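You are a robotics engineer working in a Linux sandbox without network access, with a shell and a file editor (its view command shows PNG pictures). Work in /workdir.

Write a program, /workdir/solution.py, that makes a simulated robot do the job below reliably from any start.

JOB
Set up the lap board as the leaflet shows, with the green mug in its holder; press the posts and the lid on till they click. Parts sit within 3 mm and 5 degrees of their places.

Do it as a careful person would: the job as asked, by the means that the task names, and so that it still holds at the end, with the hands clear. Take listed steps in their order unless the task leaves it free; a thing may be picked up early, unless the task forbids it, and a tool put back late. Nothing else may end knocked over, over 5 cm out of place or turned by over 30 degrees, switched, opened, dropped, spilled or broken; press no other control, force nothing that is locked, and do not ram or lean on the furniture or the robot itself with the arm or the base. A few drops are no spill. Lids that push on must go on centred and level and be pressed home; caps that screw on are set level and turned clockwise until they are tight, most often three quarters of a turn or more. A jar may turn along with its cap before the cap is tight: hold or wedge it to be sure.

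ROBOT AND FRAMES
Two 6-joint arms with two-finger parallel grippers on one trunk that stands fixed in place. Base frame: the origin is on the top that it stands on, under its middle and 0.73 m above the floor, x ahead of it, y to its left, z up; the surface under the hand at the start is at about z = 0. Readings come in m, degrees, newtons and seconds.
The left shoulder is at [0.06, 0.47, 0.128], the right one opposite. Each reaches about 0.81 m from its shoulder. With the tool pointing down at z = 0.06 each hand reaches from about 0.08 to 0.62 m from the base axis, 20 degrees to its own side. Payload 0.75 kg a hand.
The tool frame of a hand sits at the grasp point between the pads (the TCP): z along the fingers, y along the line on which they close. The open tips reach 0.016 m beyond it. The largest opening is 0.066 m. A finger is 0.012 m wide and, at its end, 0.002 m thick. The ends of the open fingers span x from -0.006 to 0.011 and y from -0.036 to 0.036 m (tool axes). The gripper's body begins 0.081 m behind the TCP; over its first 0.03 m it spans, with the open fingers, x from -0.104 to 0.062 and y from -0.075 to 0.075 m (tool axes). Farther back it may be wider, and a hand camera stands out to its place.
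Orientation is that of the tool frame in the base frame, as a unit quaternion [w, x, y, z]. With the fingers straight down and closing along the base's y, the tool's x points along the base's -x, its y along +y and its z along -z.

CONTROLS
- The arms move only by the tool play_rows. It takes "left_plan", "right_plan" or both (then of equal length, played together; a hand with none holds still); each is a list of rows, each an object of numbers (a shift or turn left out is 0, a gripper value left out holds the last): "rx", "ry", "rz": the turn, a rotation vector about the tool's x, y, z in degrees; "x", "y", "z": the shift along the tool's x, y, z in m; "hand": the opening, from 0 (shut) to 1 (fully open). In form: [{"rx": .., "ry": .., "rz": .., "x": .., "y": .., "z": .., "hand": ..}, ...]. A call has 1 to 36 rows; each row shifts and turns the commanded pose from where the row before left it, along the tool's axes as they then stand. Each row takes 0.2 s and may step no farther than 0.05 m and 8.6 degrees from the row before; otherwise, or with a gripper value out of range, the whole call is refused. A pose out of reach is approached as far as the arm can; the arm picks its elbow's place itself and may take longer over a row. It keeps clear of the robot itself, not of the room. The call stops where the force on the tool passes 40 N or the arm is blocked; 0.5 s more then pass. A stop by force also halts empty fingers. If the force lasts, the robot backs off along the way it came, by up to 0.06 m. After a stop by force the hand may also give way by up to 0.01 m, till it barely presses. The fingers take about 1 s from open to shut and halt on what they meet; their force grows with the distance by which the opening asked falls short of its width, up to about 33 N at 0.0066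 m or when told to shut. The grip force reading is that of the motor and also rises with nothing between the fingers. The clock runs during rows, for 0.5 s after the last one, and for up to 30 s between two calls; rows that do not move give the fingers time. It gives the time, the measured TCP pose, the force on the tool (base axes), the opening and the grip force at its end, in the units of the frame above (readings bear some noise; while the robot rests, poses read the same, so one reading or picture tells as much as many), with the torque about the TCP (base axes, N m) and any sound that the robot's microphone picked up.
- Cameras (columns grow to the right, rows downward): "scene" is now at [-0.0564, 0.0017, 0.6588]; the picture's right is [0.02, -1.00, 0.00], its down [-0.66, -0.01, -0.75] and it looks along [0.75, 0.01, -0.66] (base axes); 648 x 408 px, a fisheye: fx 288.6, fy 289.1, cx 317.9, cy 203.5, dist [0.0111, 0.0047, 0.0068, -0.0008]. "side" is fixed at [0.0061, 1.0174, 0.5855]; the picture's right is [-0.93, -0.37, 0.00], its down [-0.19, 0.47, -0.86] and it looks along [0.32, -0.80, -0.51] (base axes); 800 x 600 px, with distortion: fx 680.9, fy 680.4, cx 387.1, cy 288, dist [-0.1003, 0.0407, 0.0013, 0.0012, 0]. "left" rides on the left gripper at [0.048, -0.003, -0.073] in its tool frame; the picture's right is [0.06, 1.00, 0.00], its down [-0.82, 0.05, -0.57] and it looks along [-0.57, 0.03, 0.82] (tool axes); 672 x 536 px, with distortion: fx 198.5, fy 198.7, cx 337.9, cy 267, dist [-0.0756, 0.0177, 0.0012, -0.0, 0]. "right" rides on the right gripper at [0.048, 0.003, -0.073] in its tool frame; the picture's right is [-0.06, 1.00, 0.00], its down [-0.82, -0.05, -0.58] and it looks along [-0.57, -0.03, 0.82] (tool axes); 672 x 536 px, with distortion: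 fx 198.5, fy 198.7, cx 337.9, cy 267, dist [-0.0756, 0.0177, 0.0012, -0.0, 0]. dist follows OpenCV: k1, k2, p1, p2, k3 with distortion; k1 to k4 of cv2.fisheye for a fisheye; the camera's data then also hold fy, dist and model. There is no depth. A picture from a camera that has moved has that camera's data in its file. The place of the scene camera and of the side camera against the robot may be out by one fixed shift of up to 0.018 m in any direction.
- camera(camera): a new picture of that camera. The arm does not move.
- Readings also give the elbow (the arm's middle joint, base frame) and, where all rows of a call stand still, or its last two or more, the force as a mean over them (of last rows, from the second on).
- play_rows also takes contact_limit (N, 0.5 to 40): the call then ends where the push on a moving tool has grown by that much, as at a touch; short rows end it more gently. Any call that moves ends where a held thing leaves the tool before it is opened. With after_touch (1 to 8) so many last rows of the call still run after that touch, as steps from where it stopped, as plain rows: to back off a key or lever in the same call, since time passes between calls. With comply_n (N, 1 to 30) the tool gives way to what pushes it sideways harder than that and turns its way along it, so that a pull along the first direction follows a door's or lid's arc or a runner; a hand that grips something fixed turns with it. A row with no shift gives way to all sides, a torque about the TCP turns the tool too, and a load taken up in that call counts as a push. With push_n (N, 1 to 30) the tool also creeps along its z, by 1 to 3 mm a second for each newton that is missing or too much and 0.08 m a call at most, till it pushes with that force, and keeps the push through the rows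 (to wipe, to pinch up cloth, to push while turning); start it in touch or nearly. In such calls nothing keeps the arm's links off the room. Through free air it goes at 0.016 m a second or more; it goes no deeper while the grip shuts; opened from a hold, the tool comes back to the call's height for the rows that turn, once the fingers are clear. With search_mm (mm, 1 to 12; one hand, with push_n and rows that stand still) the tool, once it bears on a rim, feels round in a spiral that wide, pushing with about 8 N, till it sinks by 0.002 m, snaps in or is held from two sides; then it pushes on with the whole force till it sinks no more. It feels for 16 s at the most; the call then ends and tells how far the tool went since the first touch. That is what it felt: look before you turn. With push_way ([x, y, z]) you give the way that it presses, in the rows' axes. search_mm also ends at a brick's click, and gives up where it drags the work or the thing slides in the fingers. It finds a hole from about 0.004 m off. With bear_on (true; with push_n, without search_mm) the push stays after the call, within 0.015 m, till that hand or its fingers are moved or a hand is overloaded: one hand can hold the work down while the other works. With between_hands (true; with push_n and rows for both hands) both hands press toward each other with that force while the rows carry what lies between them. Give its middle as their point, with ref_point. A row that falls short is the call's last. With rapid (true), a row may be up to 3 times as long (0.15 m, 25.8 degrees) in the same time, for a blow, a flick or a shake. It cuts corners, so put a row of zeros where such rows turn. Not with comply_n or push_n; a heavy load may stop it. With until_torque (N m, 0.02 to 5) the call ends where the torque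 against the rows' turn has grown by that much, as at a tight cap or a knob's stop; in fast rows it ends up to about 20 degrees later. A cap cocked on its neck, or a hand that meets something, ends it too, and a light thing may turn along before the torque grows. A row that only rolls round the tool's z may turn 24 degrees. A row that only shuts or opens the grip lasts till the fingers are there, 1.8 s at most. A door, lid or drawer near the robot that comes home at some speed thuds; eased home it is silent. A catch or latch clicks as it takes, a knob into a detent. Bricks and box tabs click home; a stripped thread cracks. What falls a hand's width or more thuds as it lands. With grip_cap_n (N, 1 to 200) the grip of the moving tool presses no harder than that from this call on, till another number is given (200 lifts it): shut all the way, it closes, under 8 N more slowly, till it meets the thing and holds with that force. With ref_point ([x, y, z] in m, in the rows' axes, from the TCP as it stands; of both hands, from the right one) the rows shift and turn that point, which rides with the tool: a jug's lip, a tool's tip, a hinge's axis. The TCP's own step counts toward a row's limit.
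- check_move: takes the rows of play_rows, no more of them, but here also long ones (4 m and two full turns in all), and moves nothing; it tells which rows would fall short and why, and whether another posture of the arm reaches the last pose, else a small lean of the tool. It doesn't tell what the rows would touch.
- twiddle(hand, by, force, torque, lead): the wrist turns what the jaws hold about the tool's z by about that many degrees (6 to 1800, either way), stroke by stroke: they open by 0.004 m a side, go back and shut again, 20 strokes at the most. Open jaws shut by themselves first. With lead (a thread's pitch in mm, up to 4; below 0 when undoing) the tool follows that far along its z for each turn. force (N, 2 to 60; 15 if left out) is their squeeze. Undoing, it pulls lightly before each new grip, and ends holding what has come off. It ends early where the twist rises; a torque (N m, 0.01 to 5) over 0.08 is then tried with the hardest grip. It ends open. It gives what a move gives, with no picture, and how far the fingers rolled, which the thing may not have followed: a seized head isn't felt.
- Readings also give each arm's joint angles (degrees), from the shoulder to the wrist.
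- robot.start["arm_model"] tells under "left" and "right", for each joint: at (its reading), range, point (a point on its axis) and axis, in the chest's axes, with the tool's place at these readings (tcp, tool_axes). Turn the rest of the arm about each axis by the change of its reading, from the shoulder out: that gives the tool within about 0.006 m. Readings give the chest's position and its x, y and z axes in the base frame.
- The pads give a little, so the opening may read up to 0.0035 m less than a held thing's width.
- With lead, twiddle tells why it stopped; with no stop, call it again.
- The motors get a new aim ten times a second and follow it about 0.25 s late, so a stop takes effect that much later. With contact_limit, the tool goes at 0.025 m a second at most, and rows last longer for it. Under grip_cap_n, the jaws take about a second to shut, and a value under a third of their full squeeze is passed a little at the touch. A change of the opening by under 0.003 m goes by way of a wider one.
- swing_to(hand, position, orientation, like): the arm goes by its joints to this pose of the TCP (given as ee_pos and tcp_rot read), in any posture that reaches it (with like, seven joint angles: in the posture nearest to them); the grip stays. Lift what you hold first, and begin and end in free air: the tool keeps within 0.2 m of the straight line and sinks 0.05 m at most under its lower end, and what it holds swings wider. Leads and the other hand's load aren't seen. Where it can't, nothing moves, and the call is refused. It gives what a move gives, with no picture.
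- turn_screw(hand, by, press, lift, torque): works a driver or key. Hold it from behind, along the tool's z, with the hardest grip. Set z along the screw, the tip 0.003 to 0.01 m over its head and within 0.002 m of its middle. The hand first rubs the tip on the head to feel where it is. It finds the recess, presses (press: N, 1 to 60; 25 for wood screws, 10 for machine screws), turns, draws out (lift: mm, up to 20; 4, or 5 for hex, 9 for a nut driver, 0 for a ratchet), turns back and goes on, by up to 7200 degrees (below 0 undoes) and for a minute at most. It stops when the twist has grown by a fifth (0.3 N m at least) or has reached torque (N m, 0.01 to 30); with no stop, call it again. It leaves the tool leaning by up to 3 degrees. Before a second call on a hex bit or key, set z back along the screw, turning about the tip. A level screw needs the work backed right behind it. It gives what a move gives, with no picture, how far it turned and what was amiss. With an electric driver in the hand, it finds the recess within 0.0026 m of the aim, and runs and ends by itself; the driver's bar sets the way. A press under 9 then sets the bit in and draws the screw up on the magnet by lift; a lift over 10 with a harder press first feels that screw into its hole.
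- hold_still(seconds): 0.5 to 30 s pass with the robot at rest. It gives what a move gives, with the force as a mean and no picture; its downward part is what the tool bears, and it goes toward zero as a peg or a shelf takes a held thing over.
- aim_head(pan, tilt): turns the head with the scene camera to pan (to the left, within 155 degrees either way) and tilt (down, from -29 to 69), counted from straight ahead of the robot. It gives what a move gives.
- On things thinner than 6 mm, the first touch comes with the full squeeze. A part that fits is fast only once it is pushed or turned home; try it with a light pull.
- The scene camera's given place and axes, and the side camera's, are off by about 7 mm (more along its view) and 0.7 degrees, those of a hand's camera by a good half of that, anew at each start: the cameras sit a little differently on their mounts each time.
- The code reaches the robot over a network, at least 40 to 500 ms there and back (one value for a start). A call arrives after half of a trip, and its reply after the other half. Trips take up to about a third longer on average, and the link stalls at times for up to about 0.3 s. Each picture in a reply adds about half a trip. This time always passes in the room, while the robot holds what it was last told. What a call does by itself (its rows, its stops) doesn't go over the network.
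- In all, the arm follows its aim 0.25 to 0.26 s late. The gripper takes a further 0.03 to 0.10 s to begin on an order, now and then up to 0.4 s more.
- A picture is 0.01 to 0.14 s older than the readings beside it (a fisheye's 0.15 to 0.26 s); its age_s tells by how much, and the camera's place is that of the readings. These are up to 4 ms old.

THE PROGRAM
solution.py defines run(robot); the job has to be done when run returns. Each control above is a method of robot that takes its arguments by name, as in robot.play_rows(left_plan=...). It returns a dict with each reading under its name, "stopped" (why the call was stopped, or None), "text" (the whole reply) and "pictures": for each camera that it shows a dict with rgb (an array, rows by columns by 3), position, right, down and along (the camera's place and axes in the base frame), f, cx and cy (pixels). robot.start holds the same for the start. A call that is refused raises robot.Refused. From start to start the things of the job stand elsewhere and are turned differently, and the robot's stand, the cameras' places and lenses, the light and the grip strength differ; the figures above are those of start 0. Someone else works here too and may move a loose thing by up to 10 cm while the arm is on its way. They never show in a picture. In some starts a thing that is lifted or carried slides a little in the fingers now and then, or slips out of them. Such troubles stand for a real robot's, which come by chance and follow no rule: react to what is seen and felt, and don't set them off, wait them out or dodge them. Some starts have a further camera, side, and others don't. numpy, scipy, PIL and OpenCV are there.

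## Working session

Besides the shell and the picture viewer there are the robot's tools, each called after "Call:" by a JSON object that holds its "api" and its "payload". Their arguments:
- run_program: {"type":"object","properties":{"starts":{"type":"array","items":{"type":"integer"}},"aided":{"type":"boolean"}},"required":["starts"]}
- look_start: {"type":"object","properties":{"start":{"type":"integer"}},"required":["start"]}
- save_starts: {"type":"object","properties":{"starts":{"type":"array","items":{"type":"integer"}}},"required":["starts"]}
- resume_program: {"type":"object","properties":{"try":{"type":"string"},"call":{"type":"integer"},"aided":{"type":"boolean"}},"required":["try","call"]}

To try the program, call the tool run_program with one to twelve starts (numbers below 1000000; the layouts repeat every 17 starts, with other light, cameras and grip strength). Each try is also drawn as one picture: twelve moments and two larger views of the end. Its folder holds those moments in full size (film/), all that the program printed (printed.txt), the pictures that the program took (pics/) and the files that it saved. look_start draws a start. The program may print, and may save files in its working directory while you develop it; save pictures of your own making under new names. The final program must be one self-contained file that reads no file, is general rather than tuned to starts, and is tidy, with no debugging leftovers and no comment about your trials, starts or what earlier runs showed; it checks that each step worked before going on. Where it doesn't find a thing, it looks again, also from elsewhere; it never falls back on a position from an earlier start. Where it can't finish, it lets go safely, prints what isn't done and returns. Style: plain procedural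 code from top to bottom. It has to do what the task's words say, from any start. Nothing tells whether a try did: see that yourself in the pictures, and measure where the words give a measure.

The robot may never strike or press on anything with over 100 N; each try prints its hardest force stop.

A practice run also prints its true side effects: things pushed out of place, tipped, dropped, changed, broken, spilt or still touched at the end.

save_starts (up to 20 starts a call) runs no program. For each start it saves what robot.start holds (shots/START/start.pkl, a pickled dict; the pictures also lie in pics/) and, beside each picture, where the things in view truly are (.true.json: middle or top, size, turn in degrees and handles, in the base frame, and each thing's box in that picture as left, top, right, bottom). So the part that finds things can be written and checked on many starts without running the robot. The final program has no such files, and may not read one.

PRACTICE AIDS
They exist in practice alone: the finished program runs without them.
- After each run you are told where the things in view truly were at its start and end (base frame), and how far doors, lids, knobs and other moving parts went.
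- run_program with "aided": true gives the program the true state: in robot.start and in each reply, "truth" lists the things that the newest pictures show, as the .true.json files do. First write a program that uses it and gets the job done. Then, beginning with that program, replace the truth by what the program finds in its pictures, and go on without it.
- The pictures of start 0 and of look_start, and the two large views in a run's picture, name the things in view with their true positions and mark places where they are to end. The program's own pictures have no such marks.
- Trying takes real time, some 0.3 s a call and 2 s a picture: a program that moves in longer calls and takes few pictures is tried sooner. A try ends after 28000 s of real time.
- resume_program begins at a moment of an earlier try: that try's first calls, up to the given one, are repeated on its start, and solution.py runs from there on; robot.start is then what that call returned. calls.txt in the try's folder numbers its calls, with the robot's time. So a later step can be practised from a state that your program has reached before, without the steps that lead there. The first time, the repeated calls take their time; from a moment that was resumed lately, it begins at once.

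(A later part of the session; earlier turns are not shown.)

View /workdir/tmp/a.png

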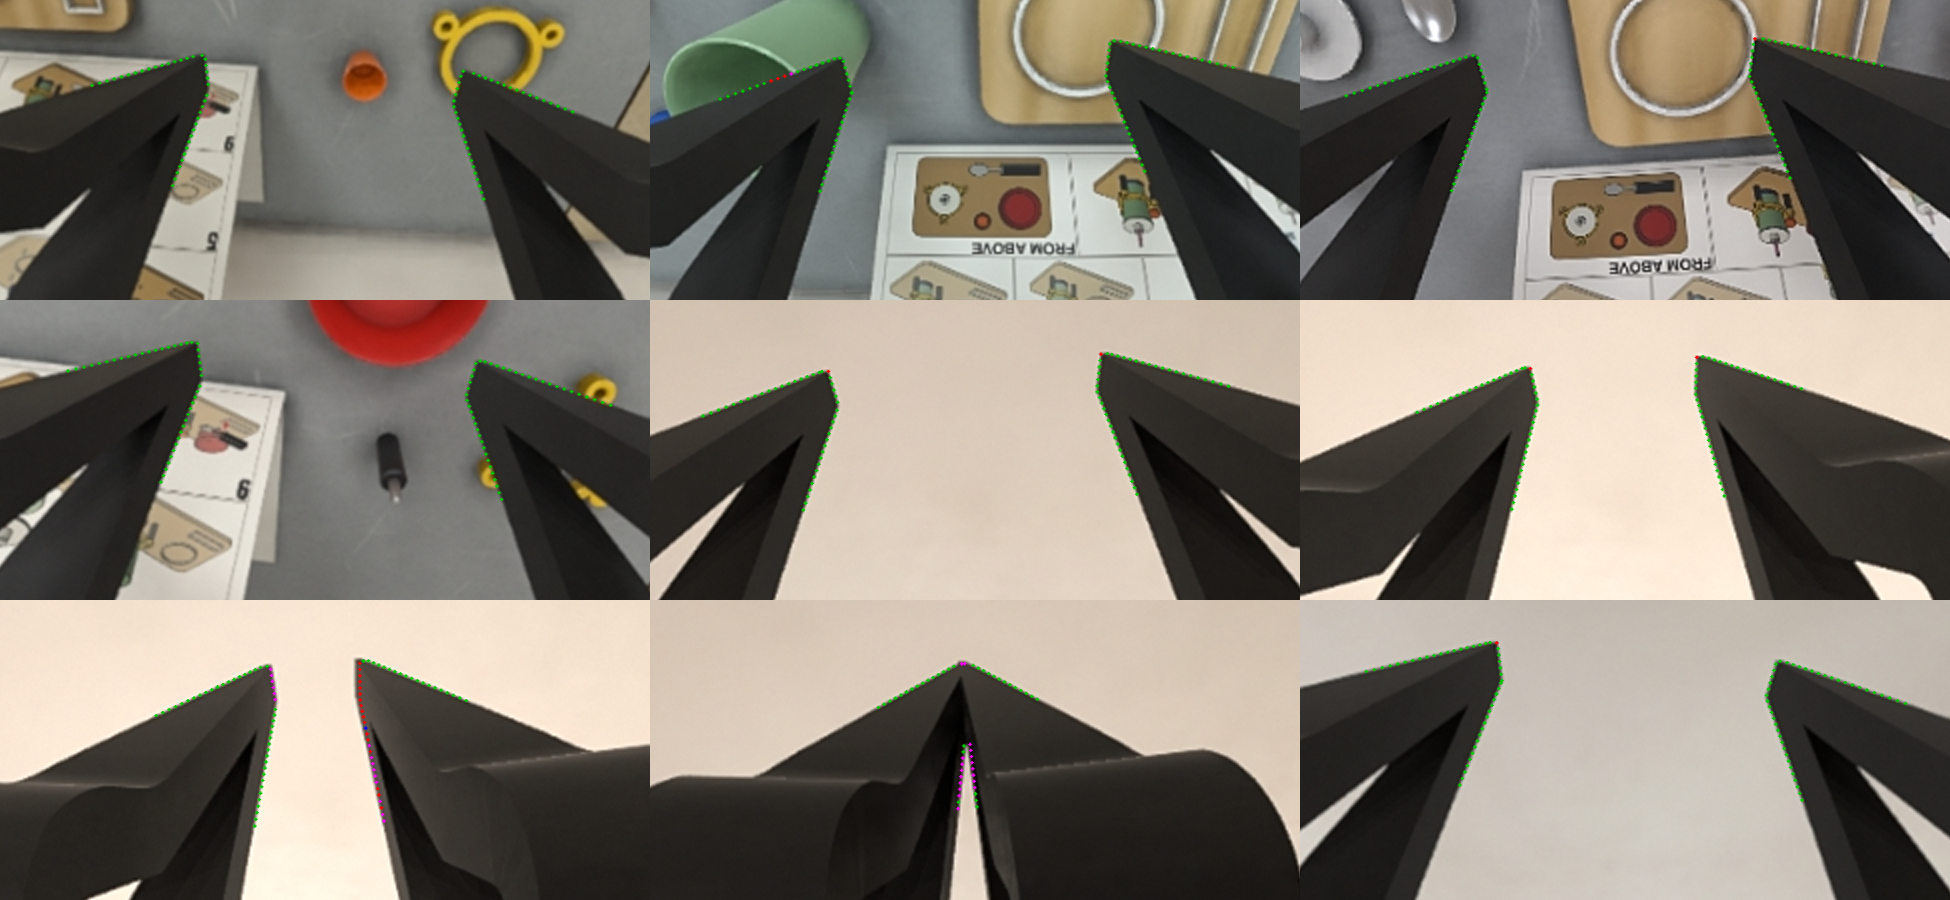

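```bash
cd /workdir; ls; ls dev tmp runs; cat dev/xlib.py; cat dev/vlib.py
```

```text
dev
pics
runs
shots
solution.py
start0
tmp
dev:
bundle.py
e1.py
e2.py
e3.py
geo.py
mont.py
plot.py
vlib.py
xlib.py

runs:
002_start4
003_start4
004_start4
005_start0
005_start12
005_start4

tmp:
a.png
b.png
c.png
d.png
fr.py
fr2.py
fr3.py
l007.png
l009.png
l016.png
l029.png
poses.pkl
sc0.png
sc1.png
sc2.png
t1.py
t2.py
t3.py
views.pkl
import pickle, time
import numpy as np
import cv2
from scipy.spatial.transform import Rotation as Rot

LOG = []
def quat_R(q): return Rot.from_quat([q[1], q[2], q[3], q[0]]).as_matrix()
def R_quat(R):
    q = Rot.from_matrix(R).as_quat(); return [float(q[3]), float(q[0]), float(q[1]), float(q[2])]
def rv(v): return Rot.from_rotvec(np.radians(v)).as_matrix()
DOWN = np.diag([-1., 1., -1.])
def down(yaw, pitch=0): return rv([0, 0, yaw]) @ rv([0, -pitch, 0]) @ DOWN
def pose(r, h): return np.array(r[h + '_ee_pos']), quat_R(r[h + '_tcp_rot'])
def rows_between(p0, R0, p1, R1, step=0.03, turn=6):
    w = Rot.from_matrix(R0.T @ R1).as_rotvec()
    n = int(max(1, np.ceil(np.linalg.norm(p1 - p0) / step), np.ceil(np.degrees(np.linalg.norm(w)) / turn)))
    rows = []; R = R0
    for i in range(n):
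        d = R.T @ (p1 - p0) / n; a = np.degrees(w) / n
        rows.append(dict(x=float(d[0]), y=float(d[1]), z=float(d[2]), rx=float(a[0]), ry=float(a[1]), rz=float(a[2])))
        R = R @ rv(a)
    return rows
CMD = {}
LAST = {}
def init(robot):
    for h in ('left', 'right'): CMD[h] = pose(robot.start, h)
    LAST.update(robot.start)
def note(r, tag, h=None):
    LAST.update(r)
    LOG.append((tag, {k: v for k, v in r.items()}, dict(CMD)))
    if h:
        p, R = pose(r, h)
        print(tag, 't=%.1f' % r['t'], 'p', np.round(p, 4), 'err mm', np.round((p - CMD[h][0]) * 1000, 1), 'deg', np.round(np.degrees(Rot.from_matrix(R @ CMD[h][1].T).as_rotvec()), 2), 'F', r[h + '_ft_force'], 'open', r[h + '_opening'], r[h + '_grip_force'], 'stop', r['stopped'], list(r.get('pictures') or []))
def goto(robot, h, p, R, tag='go', hand=None, step=0.03, **kw):
    p = np.array(p, float)
    rows = rows_between(*CMD[h], p, R, step)
    if hand is not None: rows[0]['hand'] = hand
    CMD[h] = (p, R)
    for i in range(0, len(rows), 36):
        r = robot.play_rows(**{h + '_plan': rows[i:i + 36]}, **kw)
    note(r, tag, h)
    return r
def snap(robot, c, tag='snap'):
    r = robot.camera(camera=c)
    LOG.append((tag, dict(LAST, **r), dict(CMD)))
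    return r
def save():
    pickle.dump(LOG, open('log.pkl', 'wb'))

def fk(model, q):
    R = np.array(model['tool_axes']).T; p = np.array(model['tcp'], float)
    for i in range(6, -1, -1):
        a = np.array(model['axis'][i]); c = np.array(model['point'][i])
        Q = rv(a * (q[i] - model['at'][i]))
        p = c + Q @ (p - c); R = Q @ R
    return p + [0, 0, 0.128], R
SIDE = dict(left=1, right=-1)
def fk2(h, q):
    s = SIDE[h]
    R = rv([0, 0, -s * q[0]]) @ rv([0, q[1], 0])
    p = np.array([0.06, 0.47 * s, 0.128]) + R @ [0.06, 0, 0.3]
    R = R @ rv([0, q[3], 0]); p = p + R @ [0, 0, 0.3]
    R = R @ rv([0, 0, -s * q[4]]) @ rv([0, q[5], 0]) @ rv([0, 0, -s * q[6]])
    return p + R @ [0, 0, 0.1997], R
def ik(h, p, R):
    s = SIDE[h]
    w = np.array(p) - 0.1997 * R[:, 2] - [0.06, 0.47 * s, 0.128]
    a = np.degrees(np.arctan2(w[1], w[0])); d = np.linalg.norm(w); L = np.hypot(0.06, 0.3)
    if d > L + 0.3 - 0.004: return None
    e = np.degrees(np.arccos((d * d - L * L - 0.09) / (2 * L * 0.3)))
    u = np.degrees(np.arctan2(np.hypot(w[0], w[1]), w[2]) - np.arccos((d * d + L * L - 0.09) / (2 * d * L)))
    b = np.degrees(np.arctan2(0.06, 0.3))
    q2, q4 = u - b, e + b
    M = (rv([0, 0, a]) @ rv([0, q2 + q4, 0])).T @ R
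    z1, y, z2 = Rot.from_matrix(M).as_euler('ZYZ', degrees=True)
    q = np.array([-s * a, q2, 0, q4, -s * z1, y, -s * z2])
    if not (-104 < q2 < 70 and 2 < q4 < 178 and y < 125 and abs(z1) < 174 and abs(z2) < 174): return None
    return q
def radial(h, p): return np.degrees(np.arctan2(p[1] - 0.47 * SIDE[h], p[0] - 0.06))
def truth(r, name): return [t for t in r['truth'] if t['name'] == name]
def jac(h, q):
    p, R = fk2(h, q); J = []
    for i in (0, 1, 3, 4, 5, 6):
        d = np.zeros(7); d[i] = 0.01
        p2, R2 = fk2(h, q + d); J.append(np.r_[p2 - p, Rot.from_matrix(R2 @ R.T).as_rotvec()] / np.radians(0.01))
    return np.array(J).T
import numpy as np, cv2, pickle
from scipy.spatial.transform import Rotation as Rot
def T_of(R, p):
    T = np.eye(4); T[:3, :3] = R; T[:3, 3] = p; return T
def inv(T):
    return T_of(T[:3, :3].T, -T[:3, :3].T @ T[:3, 3])
def ap(T, P): return P @ T[:3, :3].T + T[:3, 3]
def tw(v): return T_of(Rot.from_rotvec(v[3:]).as_matrix(), v[:3])
def untw(T): return np.r_[T[:3, 3], Rot.from_matrix(T[:3, :3]).as_rotvec()]
def flat(x, y, yaw, z=0): return tw(np.array([x, y, z, 0, 0, yaw], float))
def cam_T(pic):
    return T_of(Rot.from_matrix(np.array([pic['right'], pic['down'], pic['along']]).T).as_matrix(), pic['position'])
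def project(pic, P):
    k = pic['dist']
    if pic['model'] == 'fisheye':
        r = np.hypot(P[..., 0], P[..., 1]) + 1e-12; t = np.arctan2(r, P[..., 2]); t2 = t * t
        s = t * (1 + t2 * (k[0] + t2 * (k[1] + t2 * (k[2] + t2 * k[3])))) / r
        u, v = P[..., 0] * s, P[..., 1] * s
    else:
        z = np.maximum(P[..., 2], 1e-4); x, y = P[..., 0] / z, P[..., 1] / z; r2 = np.minimum(x * x + y * y, 9)
        s = 1 + r2 * (k[0] + r2 * (k[1] + r2 * k[4]))
        u = x * s + 2 * k[2] * x * y + k[3] * (r2 + 2 * x * x); v = y * s + k[2] * (r2 + 2 * y * y) + 2 * k[3] * x * y
    return np.stack([u * pic['f'] + pic['cx'], v * pic['fy'] + pic['cy']], -1)
def rectify(pic, T, xs, ys, z):
    X, Y = np.meshgrid(xs, ys); uv = project(pic, ap(T, np.stack([X, Y, X * 0 + z], -1))).astype(np.float32)
    return cv2.remap(pic['rgb'], uv[..., 0], uv[..., 1], cv2.INTER_CUBIC)

COLOURS = dict(table=(130, 130, 130), wood=(205, 170, 115), white=(225, 225, 225), steel=(135, 128, 120), shade=(100, 100, 100), black=(36, 36, 38),
               yellow=(205, 170, 35), orange=(200, 100, 20), red=(160, 28, 25), blue=(35, 75, 160), green=(120, 165, 120), pink=(190, 85, 130))
MAT = {n: i for i, n in enumerate(COLOURS)}
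RGB = np.array(list(COLOURS.values()), float)
HUE = RGB / np.linalg.norm(RGB, axis=1)[:, None]

def unit(v): return v / (np.linalg.norm(v, axis=-1, keepdims=True) + 1e-12)

def swept(colour, profile, at=(0, 0), half=(0, 0), n=48):
    r, z = np.array(profile, float).T
    if half[0]:
        a = np.radians(np.concatenate([(np.linspace(0, 90, n // 4) if n > 4 else np.array([45])) + 90 * k for k in range(4)]))
        c = np.repeat([[1, 1], [-1, 1], [-1, -1], [1, -1]], n // 4, 0) * half + at
        r = r * (1 if n > 4 else 2 ** 0.5)
    else:
        a = np.arange(n) * 2 * np.pi / n; c = np.tile(at, (n, 1))
    V = np.stack([c[:, :1] + np.outer(np.cos(a), r), c[:, 1:] + np.outer(np.sin(a), r), np.tile(z, (n, 1))], -1)
    return colour, V

def mesh(*pieces):
    V, F, E, M, K = [], [], [], [], []
    nv = nf = 0
    for k, (colour, G) in enumerate(pieces):
        n, m = G.shape[:2]
        v = nv + np.arange(n * m).reshape(n, m); w = np.roll(v, -1, 0)
        f = nf + np.arange(n * (m - 1)).reshape(n, m - 1)
        V.append(G.reshape(-1, 3) / 1000)
        F.append(np.stack([v[:, :-1], w[:, :-1], w[:, 1:], v[:, 1:]], -1).reshape(-1, 4))
        E.append(np.stack([v[:, :-1], v[:, 1:], f, np.roll(f, 1, 0)], -1).reshape(-1, 4))
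        E.append(np.stack([v[:, 1:-1], w[:, 1:-1], f[:, :-1], f[:, 1:]], -1).reshape(-1, 4))
        M.append(np.resize([MAT[c] for c in colour.split()], f.size)); K.append(np.full(f.size, k))
        nv += v.size; nf += f.size
    return dict(V=np.vstack(V), F=np.vstack(F), E=np.vstack(E), M=np.concatenate(M), K=np.concatenate(K))

def facing(m, T):
    V = ap(T, m['V']); Q = V[m['F']]
    N = np.cross(Q[:, 2] - Q[:, 0], Q[:, 3] - Q[:, 1])
    return V, Q, N, np.einsum('ij,ij->i', N, Q.mean(1))

def cast(rays, bodies):
    depth = np.full(len(rays), 9.); mat = np.zeros(len(rays), int); who = np.full(len(rays), -1)
    for b, (m, T) in enumerate(bodies):
        V, Q, N, D = facing(m, T)
        for k in range(m['K'][-1] + 1):
            f = np.flatnonzero((D < 0) & (m['K'] == k))
            if not len(f): continue
            U = unit(Q[f].reshape(-1, 3)); c = unit(U.mean(0)); lim = (U @ c).min()
            i = np.flatnonzero(rays @ c >= (lim if lim > 0.1 else -1))
            if not len(i): continue
            S = np.cross(Q[f], np.roll(Q[f], -1, 1)); r = rays[i]
            a, j = np.nonzero((r @ S[:, 1].T <= 0) & (r @ S[:, 3].T <= 0))
            ok = (np.einsum('ij,ikj->ik', r[a], S[j, ::2]) <= 1e-15).all(1)
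            a, j = i[a[ok]], f[j[ok]]
            d = D[j] / np.minimum(np.einsum('ij,ij->i', rays[a], N[j]), -1e-15)
            np.minimum.at(depth, a, d)
            near = d <= depth[a]; mat[a[near]] = m['M'][j[near]]; who[a[near]] = b
    return depth, mat, who

def outline(pic, bodies, b, gap=3.0, margin=1.2):
    m, T = bodies[b]
    V, Q, N, D = facing(m, T)
    shown = ((D < 0) & (m['M'] != MAT['shade']))[m['E'][:, 2:]]
    E = np.vstack([m['E'][shown[:, 0] & ~shown[:, 1]], m['E'][shown[:, 1] & ~shown[:, 0]][:, [0, 1, 3, 2]]])
    length = np.linalg.norm(unit(V[E[:, 0]]) - unit(V[E[:, 1]]), axis=1) * pic['f'] / gap
    end = np.cumsum(length); s = np.arange(0.5, end[-1]); e = np.searchsorted(end, s)
    t = 1 - (end[e] - s) / length[e]; E = E[e]
    d0, d1 = np.linalg.norm(V[E[:, :2]], axis=2).T
    t = (t * d0 / (t * d0 + (1 - t) * d1))[:, None]
    P = V[E[:, 0]] * (1 - t) + V[E[:, 1]] * t
    out = unit(np.cross(V[E[:, 0]], V[E[:, 1]]))
    out *= -np.sign(np.einsum('ij,ij->i', out, Q[E[:, 2]].mean(1)))[:, None]
    uv = project(pic, P); H, W = pic['rgb'].shape[:2]
    ok = (P[:, 2] > 0.01) & (uv > 6).all(1) & (uv < [W - 7, H - 7]).all(1)
    E, t, P, out, uv = E[ok], t[ok], P[ok], out[ok], uv[ok]
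    n = len(P); ray = unit(P); far = np.linalg.norm(P, axis=1); step = out * margin / pic['f']
    depth, mat, who = (a.reshape(3, n) for a in cast(np.vstack([ray - step, ray + step, ray + 2.5 * step]), bodies))
    own = m['M'][E[:, 2]]
    ok = (who[0] == b) & (mat[0] == own) & (mat[1] != own) & (mat[2] == mat[1]) & (depth[1:] > far - 0.004).all(0)
    along = unit(project(pic, P + 1e-4 * unit(V[E[:, 1]] - V[E[:, 0]])) - uv)
    nrm = along[:, ::-1] * [1, -1]
    nrm *= np.sign(np.einsum('ij,ij->i', nrm, project(pic, P + 1e-4 * out) - uv))[:, None]
    return {k: v[ok] for k, v in dict(P=ap(inv(T), P), normal=nrm, inner=own, outer=mat[1], E=E, t=t).items()}

def sample(img, uv):
    uv = uv.astype(np.float32)
    return cv2.remap(img, uv[..., 0], uv[..., 1], cv2.INTER_LINEAR, borderMode=cv2.BORDER_REPLICATE)

def alike(c, mat):
    """How well colours c (n, k, 3) pass for the materials mat (n), from 0 to 1."""
    off = np.linalg.norm(unit(c + 3) - HUE[mat][:, None], axis=-1)
    tol = 0.075 + 0.3 * np.linalg.norm(HUE[mat] - HUE[0], axis=-1)[:, None]
    hue = np.exp(-0.5 * (off / tol) ** 4)
    light = c.max(-1)
    return np.where((mat == MAT['black'])[:, None], np.clip((85 - light) / 25, 0, 1), hue * np.clip((light - 35) / 20, 0, 1))

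def find_edges(img, uv, o, reach):
    s = np.arange(-reach - 2.5, reach + 2.6, 0.5)
    side = o['normal'][:, None, ::-1] * [1, -1]
    line = uv[:, None] + s[None, :, None] * o['normal'][:, None]
    c = (sample(img, line) + sample(img, line + side) + sample(img, line - side)) / 3
    a, b = o['inner'], o['outer']
    w = HUE[a] - HUE[b]
    grey = (np.linalg.norm(w, axis=1) < 0.08) | (a == MAT['black']) | (b == MAT['black']) | (a == MAT['white'])
    w = unit(np.where(grey[:, None], RGB[a] - RGB[b], w))
    v = np.einsum('nkc,nc->nk', c, w)
    g = v[:, 3:-5] - v[:, 5:-3]; s = s[4:-4]
    good = alike(c[:, 1:-7], a) * np.where(grey[:, None], 1, 1 - alike(c[:, 8:], a) * 0.8)
    peak = (g[:, 1:-1] >= g[:, :-2]) & (g[:, 1:-1] > g[:, 2:])
    score = (g * good)[:, 1:-1] * peak
    k = np.argmax(score * np.exp(-0.7 * (s[1:-1] / reach) ** 2), 1); i = np.arange(len(k))
    ok = score[i, k] > np.where(grey, 9, 3.5)
    near = c[i[:, None], k[:, None] + np.arange(1, 10)]
    step = near[:, 1] - near[:, 7]
    g = np.einsum('nkc,nc->nk', near[:, :-2] - near[:, 2:], step)
    g = np.maximum(g - 0.4 * g.max(1, keepdims=True), 0)
    at = s[k + 1] + g @ np.arange(-1.5, 1.6, 0.5) / (g.sum(1) + 1e-9)
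    return uv + np.where(ok, at, 0)[:, None] * o['normal'], ok

def balance(pic):
    img = pic['rgb'].astype(np.float32)
    c = img[::4, ::4].reshape(-1, 3); c = c[(c.min(1) > 60) & (c.max(1) < 245)]
    h = unit(c); g = HUE[0]
    for tol in (0.12, 0.06, 0.04):
        g = np.median(h[np.linalg.norm(h - g, axis=1) < tol], 0)
    return img * (HUE[0] / g).astype(np.float32)

def draw(pic, items, scale=2):
    im = cv2.resize(np.ascontiguousarray(pic['rgb'][..., ::-1]), None, fx=scale, fy=scale, interpolation=cv2.INTER_CUBIC)
    for uv, col in items:
        for u in uv: cv2.circle(im, tuple(np.round(((u + 0.5) * scale - 0.5) * 16).astype(int).tolist()), 18, col, -1, cv2.LINE_AA, 4)
    return im
```

```bash
cd /workdir; cat dev/geo.py dev/bundle.py dev/mont.py dev/plot.py; cat tmp/t2.py tmp/t3.py
```

```text
from vlib import *
G0 = dict(H=18, cr=25, bx=-100, by=35, bi=46.5, bo=51, bh=8, cx=-2, cy=70, ci=17, co=22, ch=8, px=98, py=12, pi=30, po=35, ph=4, sr=57.5, sd=4, st=2.3,
          sx=-105, sy=-72, sa=52, sb=14.5, sw=3, sh=8, cham=2,
          fxb=-12, fyb=4, fxc=18, fyc=22, ftw=6, ftn=-6)
def board(g):
    H = g['H']; k = g['cham']
    def rim(x, y, i, o, h): return swept('white', [(o, H), (o, H + h - 0.6), (o - 0.6, H + h), (i + k, H + h), (i, H + h - k), (i, H)], (x, y), n=64)
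    studs = [swept('steel', [(g['sd'], H), (g['sd'], 25), (g['st'], 28), (0, 28)], (g['px'] + g['sr'] * np.cos(a), g['py'] + g['sr'] * np.sin(a)), n=16) for a in np.radians([90, 210, 330])]
    return mesh(swept('wood', [(g['cr'], 0), (g['cr'], H), (-70, H)], half=(180 - g['cr'], 110 - g['cr']), n=32)[:1] + (slab(g),),
                rim(g['bx'], g['by'], g['bi'], g['bo'], g['bh']), rim(g['cx'], g['cy'], g['ci'], g['co'], g['ch']), rim(g['px'], g['py'], g['pi'], g['po'], g['ph']),
                swept('white', [(0, H), (g['sw'], H), (g['sw'], H + g['sh']), (0, H + g['sh']), (0, H), (g['sw'], H)], (g['sx'], g['sy']), (g['sa'], g['sb']), 4), *studs)
def slab(g):
    V = swept('wood', [(0, 0), (g['cr'], 0), (g['cr'], g['H']), (0, g['H'])], half=(180 - g['cr'], 110 - g['cr']), n=32)[1]
    V[:, [0, -1], :2] = 0
    return V
def closed(profile): return [profile[-1]] + profile + [profile[0]]
def board(g):
    H = g['H']; k = g['cham']
    def rim(x, y, i, o, h): return swept('shade shade white white white shade shade', closed([(o, H), (o, H + h - 0.6), (o - 0.6, H + h), (i + k, H + h), (i, H + h - k), (i, H)]), (x, y), n=64)
    studs = [swept('steel', [(0, H), (g['sd'], H), (g['sd'], 25), (g['st'], 28), (0, 28)], (g['px'] + g['sr'] * np.cos(a), g['py'] + g['sr'] * np.sin(a)), n=16) for a in np.radians([90, 210, 330])]
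    return mesh(('wood', slab(g)),
                rim(g['bx'], g['by'], g['bi'], g['bo'], g['bh']), rim(g['cx'], g['cy'], g['ci'], g['co'], g['ch']), rim(g['px'], g['py'], g['pi'], g['po'], g['ph']),
                swept('shade shade white shade shade', closed([(g['sw'], H), (g['sw'], H + g['sh']), (0, H + g['sh']), (0, H)]), (g['sx'], g['sy']), (g['sa'], g['sb']), 4), *studs)
def fingers(g, opening):
    out = []
    for s in (1, -1):
        for secs in ([(-45, g['fxb'], g['fxc'], g['fyb'], g['fyc']), (16, g['ftn'], g['ftw'], 0, 1.5)], [(-80, -14, 20, 5, 42), (-40, -11, 22, 5, 45), (-24, -8, 17, 5, 40)]):
            G = np.array([[(x0, y0, z), (x1, y0, z), (x1, y1, z), (x0, y1, z)] for z, x0, x1, y0, y1 in secs], float).transpose(1, 0, 2)
            G = np.concatenate([G[:, :1] * 0 + G[:, 0].mean(0), G, G[:, :1] * 0 + G[:, -1].mean(0)], 1)
            out.append(('black', ((G + [0, opening * 500, 0]) * [1, s, 1])[::s]))
    return mesh(*out)
from geo import *
def bundle(views, build, g, keys, reaches=(6,6,4,4,3,2,2,2), prior=(0.05,0.1), gprior=3, intr=False, keep=None):
    """views: dicts pic,img,T,others ; optional T0 and W (6 weights)"""
    g=dict(g); g0=dict(g); nk=len(keys)
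    ik_=['f','cx','cy','k0','k1'] if intr else []
    di=np.zeros(len(ik_))
    def pk(pic,d):
        if not intr: return pic
        return dict(pic,f=pic['f']+d[0],fy=pic['fy']+d[0],cx=pic['cx']+d[1],cy=pic['cy']+d[2],dist=pic['dist']+[d[3]*.01,d[4]*.01,0,0,0])
    for reach in reaches:
        m=build(g); dV=[(build(dict(g,**{k:g[k]+0.01}))['V']-m['V']) for k in keys]
        ng=nk+len(ik_); n=ng+6*len(views); Js=[];rs=[]
        for i,v in enumerate(views):
            pic=pk(v['pic'],di);T=v['T']
            if 'build' in v:
                m=v['build'](g); dV=[(v['build'](dict(g,**{k:g[k]+0.01}))['V']-m['V']) for k in keys]
            o=outline(pic,[(m,T)]+v['others'],0)
            if keep: s=keep(o); o={k:a[s] for k,a in o.items()}
            uv=project(pic,ap(T,o['P'])); e,ok=find_edges(v['img'],uv,o,reach)
            f=lambda T,P,pic=pic:((project(pic,ap(T,P))-e)*o['normal']).sum(1)[ok]
            r=f(T,o['P']);J=np.zeros((len(r),n))
            for k in range(nk): J[:,k]=(f(T,o['P']+dV[k][o['E'][:,0]]*(1-o['t'])+dV[k][o['E'][:,1]]*o['t'])-r)/0.01
            for k in range(len(ik_)): J[:,nk+k]=(f(T,o['P'],pk(v['pic'],di+np.eye(5)[k]*.01))-r)/.01
            for k in range(6): J[:,ng+6*i+k]=(f(T@tw(np.eye(6)[k]*1e-5),o['P'])-r)/1e-5
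            Js.append(J);rs.append(r); v.update(uv=uv,ok=ok,r=r,o=o)
        J=np.vstack(Js);r=np.concatenate(rs);x=np.zeros(n)
        Pd=np.r_[np.full(ng,1/gprior**2),np.tile(np.repeat(1/np.array(prior)**2,3),len(views))]
        x0=np.r_[[g[k]-g0[k] for k in keys],di,np.concatenate([untw(inv(v.get('T0',v['T']))@v['T']) for v in views])]
        for it in range(6):
            w=1/(1+((r+J@x)/(reach/5))**2); H=J.T@(J*w[:,None])+np.diag(Pd)
            x=-np.linalg.solve(H,J.T@(w*r)+Pd*x0)
        for k in range(nk): g[keys[k]]+=x[k]
        di+=x[nk:ng]
        for i,v in enumerate(views): v['T']=v['T']@tw(x[ng+6*i:ng+6*i+6])
    sd=np.sqrt(np.diag(np.linalg.inv(H)))
    print('n',len(r),'found',np.mean(np.concatenate([v['ok'] for v in views])).round(2),'med',np.median(np.abs(r)).round(3),di.round(2))
    print(', '.join('%s=%.2f(%.2f)'%(k,g[k],sd[i]) for i,k in enumerate(keys)))
    return g
def show(v,scale=1):
    uv=v['uv'][v['ok']];r=v['r']
    return draw(v['pic'],[(uv[abs(r)<.6],(0,200,0)),(uv[r>=.6],(255,0,0)),(uv[r<=-.6],(255,0,255)),(v['uv'][~v['ok']],(0,0,255))],scale)
import sys,cv2,numpy as np,os
def mont(files,out,cols=2,crop=None,scale=1,flip=False):
    ims=[]
    for f in files:
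        a=cv2.imread(f) if isinstance(f,str) else f.copy()
        if crop: a=a[crop[1]:crop[3],crop[0]:crop[2]]
        if flip: a=a[::-1,::-1]
        a=cv2.resize(a,None,fx=scale,fy=scale,interpolation=cv2.INTER_CUBIC if scale>1 else cv2.INTER_AREA)
        if isinstance(f,str): cv2.putText(a,os.path.basename(f)[:-4],(5,a.shape[0]-8),0,0.5,(0,255,255),1)
        ims.append(a)
    H=max(a.shape[0] for a in ims);W=max(a.shape[1] for a in ims)
    ims=[cv2.copyMakeBorder(a,0,H-a.shape[0],0,W-a.shape[1],0) for a in ims]
    while len(ims)%cols: ims.append(ims[0]*0)
    cv2.imwrite(out,np.vstack([np.hstack(ims[i:i+cols]) for i in range(0,len(ims),cols)]))
import numpy as np, cv2
COL=[(200,0,0),(0,140,0),(0,0,220),(0,160,220),(160,0,160),(0,0,0),(160,160,0)]
def scat(series,title='',xr=None,yr=None,W=330,H=260,line=False):
    im=np.full((H,W,3),255,np.uint8)
    X=np.concatenate([s[0] for s in series]);Y=np.concatenate([s[1] for s in series])
    xr=xr or (X.min(),X.max()+1e-9); yr=yr or (Y.min(),Y.max()+1e-9)
    f=lambda x,y:(int(35+(x-xr[0])/(xr[1]-xr[0])*(W-45)),int(H-20-(y-yr[0])/(yr[1]-yr[0])*(H-40)))
    for k in np.linspace(0,1,5):
        x=xr[0]+k*(xr[1]-xr[0]);y=yr[0]+k*(yr[1]-yr[0])
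        cv2.line(im,f(x,yr[0]),f(x,yr[1]),(220,)*3);cv2.line(im,f(xr[0],y),f(xr[1],y),(220,)*3)
        cv2.putText(im,'%.3g'%x,(f(x,0)[0]-15,H-5),0,0.35,(0,0,0));cv2.putText(im,'%.3g'%y,(0,f(0,y)[1]+4),0,0.35,(0,0,0))
    for i,s in enumerate(series):
        pts=[f(x,y) for x,y in zip(*s[:2])]
        for p in pts: cv2.circle(im,p,2,COL[i%7],-1)
        if line and pts: cv2.polylines(im,[np.array(pts)],False,COL[i%7])
    cv2.putText(im,title,(40,14),0,0.45,(0,0,0)); return im
def grid(ims,cols,out):
    while len(ims)%cols: ims.append(ims[0]*0+255)
    cv2.imwrite(out,np.vstack([np.hstack(ims[i:i+cols]) for i in range(0,len(ims),cols)]))
import sys,time; sys.path.insert(0,'dev')
from xlib import *
from bundle import *
from mont import mont
V=[dict(h=h,rd=r,c=c,pic=r['pictures'][h],img=balance(r['pictures'][h]),T=T,others=[fm]) for h,r,T,fm,c in pickle.load(open('tmp/views.pkl','rb'))]
keys=[k for k in G0 if k[0]!='f']
g=bundle(V[:23],board,G0,keys,(8,8,8,6,6,4,4,3,2,2,2))
g2=bundle(V[:23],board,g,keys,(2,2,2),intr=True)
bundle(V,board,g,[],(6,4,2,2,2))
mont([show(V[i]) for i in (0,2,5,8,10,11,12,19,21)],'tmp/a.png',3,crop=(0,0,672,350))
pickle.dump([(v['h'],{k:a for k,a in v['rd'].items() if k!='pictures'},cam_T(v['pic']),v['T']) for v in V],open('tmp/poses.pkl','wb'))
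import sys,time; sys.path.insert(0,'dev')
from xlib import *
from bundle import *
from mont import mont
M={}
S=[pickle.load(open(f'shots/{i}/start.pkl','rb')) for i in range(17)]
for h in ('left','right'):
    A=[untw(inv(T_of(Rot.from_matrix(np.array(s['arm_model'][h]['tool_axes']).T).as_matrix(),np.array(s['arm_model'][h]['tcp'])+[0,0,.128]))@cam_T(s['pictures'][h])) for s in S]
    print(h,np.mean(A,0).round(5),np.std(A,0).round(5)); M[h]=tw(np.mean(A,0))
V=[]
for s in S:
    for h in M: V.append(dict(h=h,pic=s['pictures'][h],img=balance(s['pictures'][h]),T=inv(M[h]),T0=inv(M[h]),others=[],build=lambda g,o=s[h+'_opening']:fingers(g,o)))
L=pickle.load(open('runs/005_start4/log.pkl','rb'))
for tag,r,c in L:
    if tag=='fingers':
        h=list(r['pictures'])[0];V.append(dict(h=h,pic=r['pictures'][h],img=balance(r['pictures'][h]),T=inv(M[h]),T0=inv(M[h]),others=[],build=lambda g,o=r[h+'_opening']:fingers(g,o)))
import geo
def fingers(g, opening):
    out = []
    for s in (1, -1):
            secs=[(-45, g['fxb'], g['fxc'], g['fyb'], g['fyc']), (16, g['ftn'], g['ftw'], g['y0'], g['y1'])]
            G = np.array([[(x0, y0, z), (x1, y0, z), (x1, y1, z), (x0, y1, z)] for z, x0, x1, y0, y1 in secs], float).transpose(1, 0, 2)
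            G = np.concatenate([G[:, :1] * 0 + G[:, 0].mean(0), G, G[:, :1] * 0 + G[:, -1].mean(0)], 1)
            out.append(('black', ((G + [0, opening * 500, 0]) * [1, s, 1])[::s]))
    return mesh(*out)
g=bundle(V,lambda g:fingers(g,.066),dict(G0,y0=0,y1=1.5),['fxb','fxc','fyb','fyc','ftn','ftw','y0','y1'],(14,10,8,6,4,3,2,2,2),prior=(0.005,0.008),gprior=10,keep=lambda o:o['P'][:,2]>-0.012)
D=np.array([untw(inv(v['T'])@v['T0']) for v in V])*[1000,1000,1000,57.3,57.3,57.3]
np.set_printoptions(suppress=True,linewidth=200)
print(D.round(1)[[8,9]+list(range(34,42))]);print(D[:34].mean(0),D[:34].std(0))
mont([show(V[i],2) for i in (0,1,5,8,34,35,36,37,38)],'tmp/a.png',3,crop=(350,400,1000,700))
```

View /workdir/start0/pics/000_scene.png

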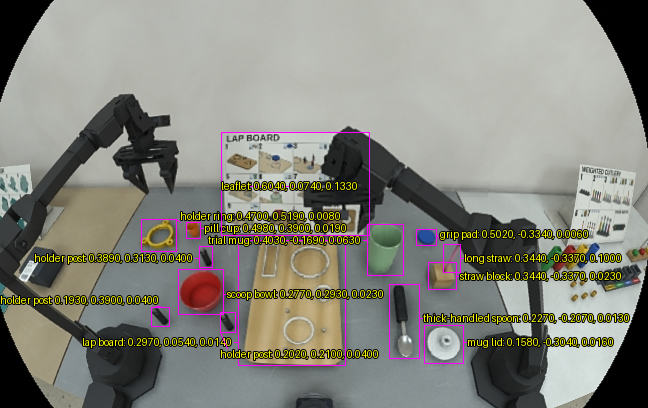

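View /workdir/start0/pics/000_side.png

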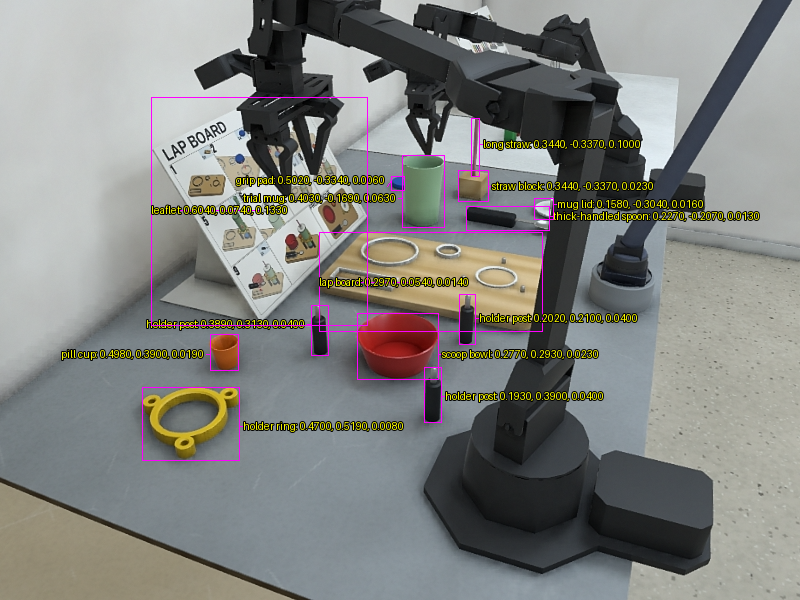

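```bash
cd /workdir; cat dev/e2.py; python -c "
import json;d=json.load(open('shots/0/pics/000_scene.true.json'));print(json.dumps(d)[:3500])"; ls shots/0/pics; ls runs/004_start4/pics | wc -l
```

```text
def view(robot, h, target, dist, yaw, pitch, tag, roll=0):
    R = down(yaw, pitch) @ rv([0, 0, roll])
    p = np.array(target) - R[:, 2] * dist
    if ik(h, p, R) is None:
        print('no ik', tag); return
    goto(robot, h, p, R, tag)
    snap(robot, h, tag)

def run(robot):
    init(robot); s = robot.start
    h = 'right'
    goto(robot, h, [0.39, -0.46, 0.3], down(0))
    goto(robot, h, [0.33, -0.15, 0.3], down(0, 40))
    goto(robot, h, [0.49, -0.15, 0.22], down(0, 50)); snap(robot, h)
    goto(robot, h, [0.455, -0.15, 0.14], down(0, 50)); snap(robot, h)
    goto(robot, h, [0.3, -0.15, 0.2], down(50))
    b = np.array(truth(s, 'lap board')[0]['centre'])
    for d, dist, pitch, roll in (((0, 0), 0.15, 0, 0), ((0, -0.1), 0.06, 0, 0), ((0, -0.1), 0.06, 0, 80), ((0, -0.1), 0.06, 0, 160), ((0, -0.1), 0.1, 0, 0), ((0, -0.1), 0.06, 0, -80), ((0, -0.1), 0.06, 0, -160), ((0, 0), 0.06, 0, 0), ((0, 0.1), 0.06, 0, 0), ((0, 0.1), 0.07, 25, 0), ((0, 0.1), 0.09, 45, 0)):
        t = b + [d[0], d[1], 0.01]
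        view(robot, h, t, dist, radial(h, t), pitch, 'board', roll)
    goto(robot, h, [0.2, -0.15, 0.15], down(60))
    t = truth(s, 'mug lid')[0]['centre']
    view(robot, h, t, 0.1, 60, 0, 'lid')
    view(robot, h, t, 0.045, 60, 0, 'lid')
    view(robot, h, np.add(t, [0.01, 0.05, 0]), 0.05, 70, 0, 'lid', 160)
    view(robot, h, np.add(t, [0.03, 0.10, 0]), 0.035, 70, 0, 'lid', 160)
    goto(robot, h, [0.15, -0.25, 0.3], down(60))
    goto(robot, h, [0.3, -0.47, 0.3], down(0))
    h = 'left'
    for d, dist, pitch, roll in (((0, 0), 0.15, 0, 0), ((0, 0.1), 0.06, 0, 0), ((0, 0.1), 0.06, 0, 80), ((0, 0.1), 0.06, 0, 160), ((0, 0.1), 0.1, 0, 0), ((0, 0.1), 0.06, 0, -80), ((0, 0.1), 0.06, 0, -160), ((0, 0), 0.06, 0, 0), ((0, -0.06), 0.06, 0, 0), ((0, -0.1), 0.07, 25, 0), ((0, -0.1), 0.09, 45, 0), ((0, 0.04), 0.06, 45, 0), ((-0.02, 0.1), 0.04, 0, 0)):
        t = b + [d[0], d[1], 0.01]
        view(robot, h, t, dist, radial(h, t), pitch, 'board', roll)
    for ax in range(3):
        for k in (1, 1, 1, 1, -1, -1, -1, -1):
            p = CMD[h][0].copy(); p[ax] += 0.001 * k
            goto(robot, h, p, CMD[h][1], 'small%d %d' % (ax, k)); snap(robot, h, 'small')
    goto(robot, h, CMD[h][0] + [0, 0, 0.1], CMD[h][1])
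    for name, k, views in (('pill cup', 0, ((0.1, 0), (0.05, 0), (0.06, 35), (0.15, 0))), ('scoop bowl', 0, ((0.13, 0), (0.06, 0), (0.12, 30), (0.15, 0))), ('holder post', 1, ((0.13, 0), (0.065, 0), (0.08, 35), (0.15, 0))), ('holder ring', 0, ((0.15, 0), (0.05, 0), (0.07, 25), (0.15, 0)))):
        t = truth(s, name)[k]['centre']
        for dist, pitch in views: view(robot, h, t, dist, radial(h, t), pitch, name)
    save()
{"time_s": 0.0, "things": [{"name": "lap board", "centre": [0.297, 0.054, 0.014], "size": [0.36, 0.22, 0.028], "yaw": -179.0, "tilt": 0, "foot_top_z": [0.0, 0.028], "box": [238, 240, 345, 365]}, {"name": "holder ring", "centre": [0.47, 0.519, 0.008], "size": [0.122, 0.115, 0.016], "yaw": 31.0, "tilt": 0, "foot_top_z": [0.0, 0.016], "box": [141, 219, 176, 251]}, {"name": "grip pad", "centre": [0.502, -0.334, 0.006], "size": [0.058, 0.058, 0.011], "yaw": -47.0, "tilt": 0, "foot_top_z": [0.0, 0.011], "box": [416, 229, 436, 245]}, {"name": "trial mug", "centre": [0.403, -0.169, 0.063], "size": [0.082, 0.081, 0.125], "yaw": 132.0, "tilt": 0, "foot_top_z": [0.0, 0.125], "box": [367, 224, 403, 275]}, {"name": "long straw", "centre": [0.344, -0.337, 0.1], "size": [0.008, 0.008, 0.19], "yaw": -92.0, "tilt": 0, "foot_top_z": [0.005, 0.195], "box": [443, 244, 460, 272]}, {"name": "scoop bowl", "centre": [0.277, 0.293, 0.023], "size": [0.112, 0.11, 0.046], "yaw": -2.0, "tilt": 0, "foot_top_z": [0.0, 0.046], "box": [178, 269, 223, 314]}, {"name": "pill cup", "centre": [0.498, 0.39, 0.019], "size": [0.04, 0.04, 0.038], "yaw": -41.0, "tilt": 0, "foot_top_z": [0.0, 0.038], "box": [186, 222, 200, 238]}, {"name": "thick-handled spoon", "centre": [0.227, -0.207, 0.013], "size": [0.189, 0.036, 0.025], "yaw": 178.0, "tilt": 0, "foot_top_z": [0.0, 0.025], "box": [389, 284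, 419, 358]}, {"name": "holder post", "centre": [0.193, 0.39, 0.04], "size": [0.02, 0.02, 0.079], "yaw": 113.0, "tilt": 0, "foot_top_z": [0.0, 0.079], "box": [151, 307, 169, 326]}, {"name": "holder post", "centre": [0.202, 0.21, 0.04], "size": [0.02, 0.02, 0.079], "yaw": 85.0, "tilt": 0, "foot_top_z": [0.0, 0.079], "box": [220, 312, 235, 332]}, {"name": "holder post", "centre": [0.389, 0.313, 0.04], "size": [0.02, 0.02, 0.079], "yaw": 128.0, "tilt": 0, "foot_top_z": [0.0, 0.079], "box": [199, 246, 212, 267]}, {"name": "mug lid", "centre": [0.158, -0.304, 0.016], "size": [0.085, 0.085, 0.031], "yaw": -70.0, "tilt": 0, "foot_top_z": [0.0, 0.031], "box": [424, 325, 463, 363]}, {"name": "leaflet", "centre": [0.604, 0.074, 0.133], "size": [0.42, 0.193, 0.265], "yaw": -90.0, "tilt": 0, "foot_top_z": [0.0, 0.265], "box": [221, 132, 369, 235]}, {"name": "straw block", "centre": [0.344, -0.337, 0.023], "size": [0.052, 0.052, 0.045], "yaw": -92.0, "tilt": 0, "foot_top_z": [0.0, 0.045], "box": [428, 262, 456, 289]}]}
000_left.json
000_left.png
000_left.true.json
000_right.json
000_right.png
000_right.true.json
000_scene.json
000_scene.png
000_scene.true.json
000_side.json
000_side.png
000_side.true.json
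146
```

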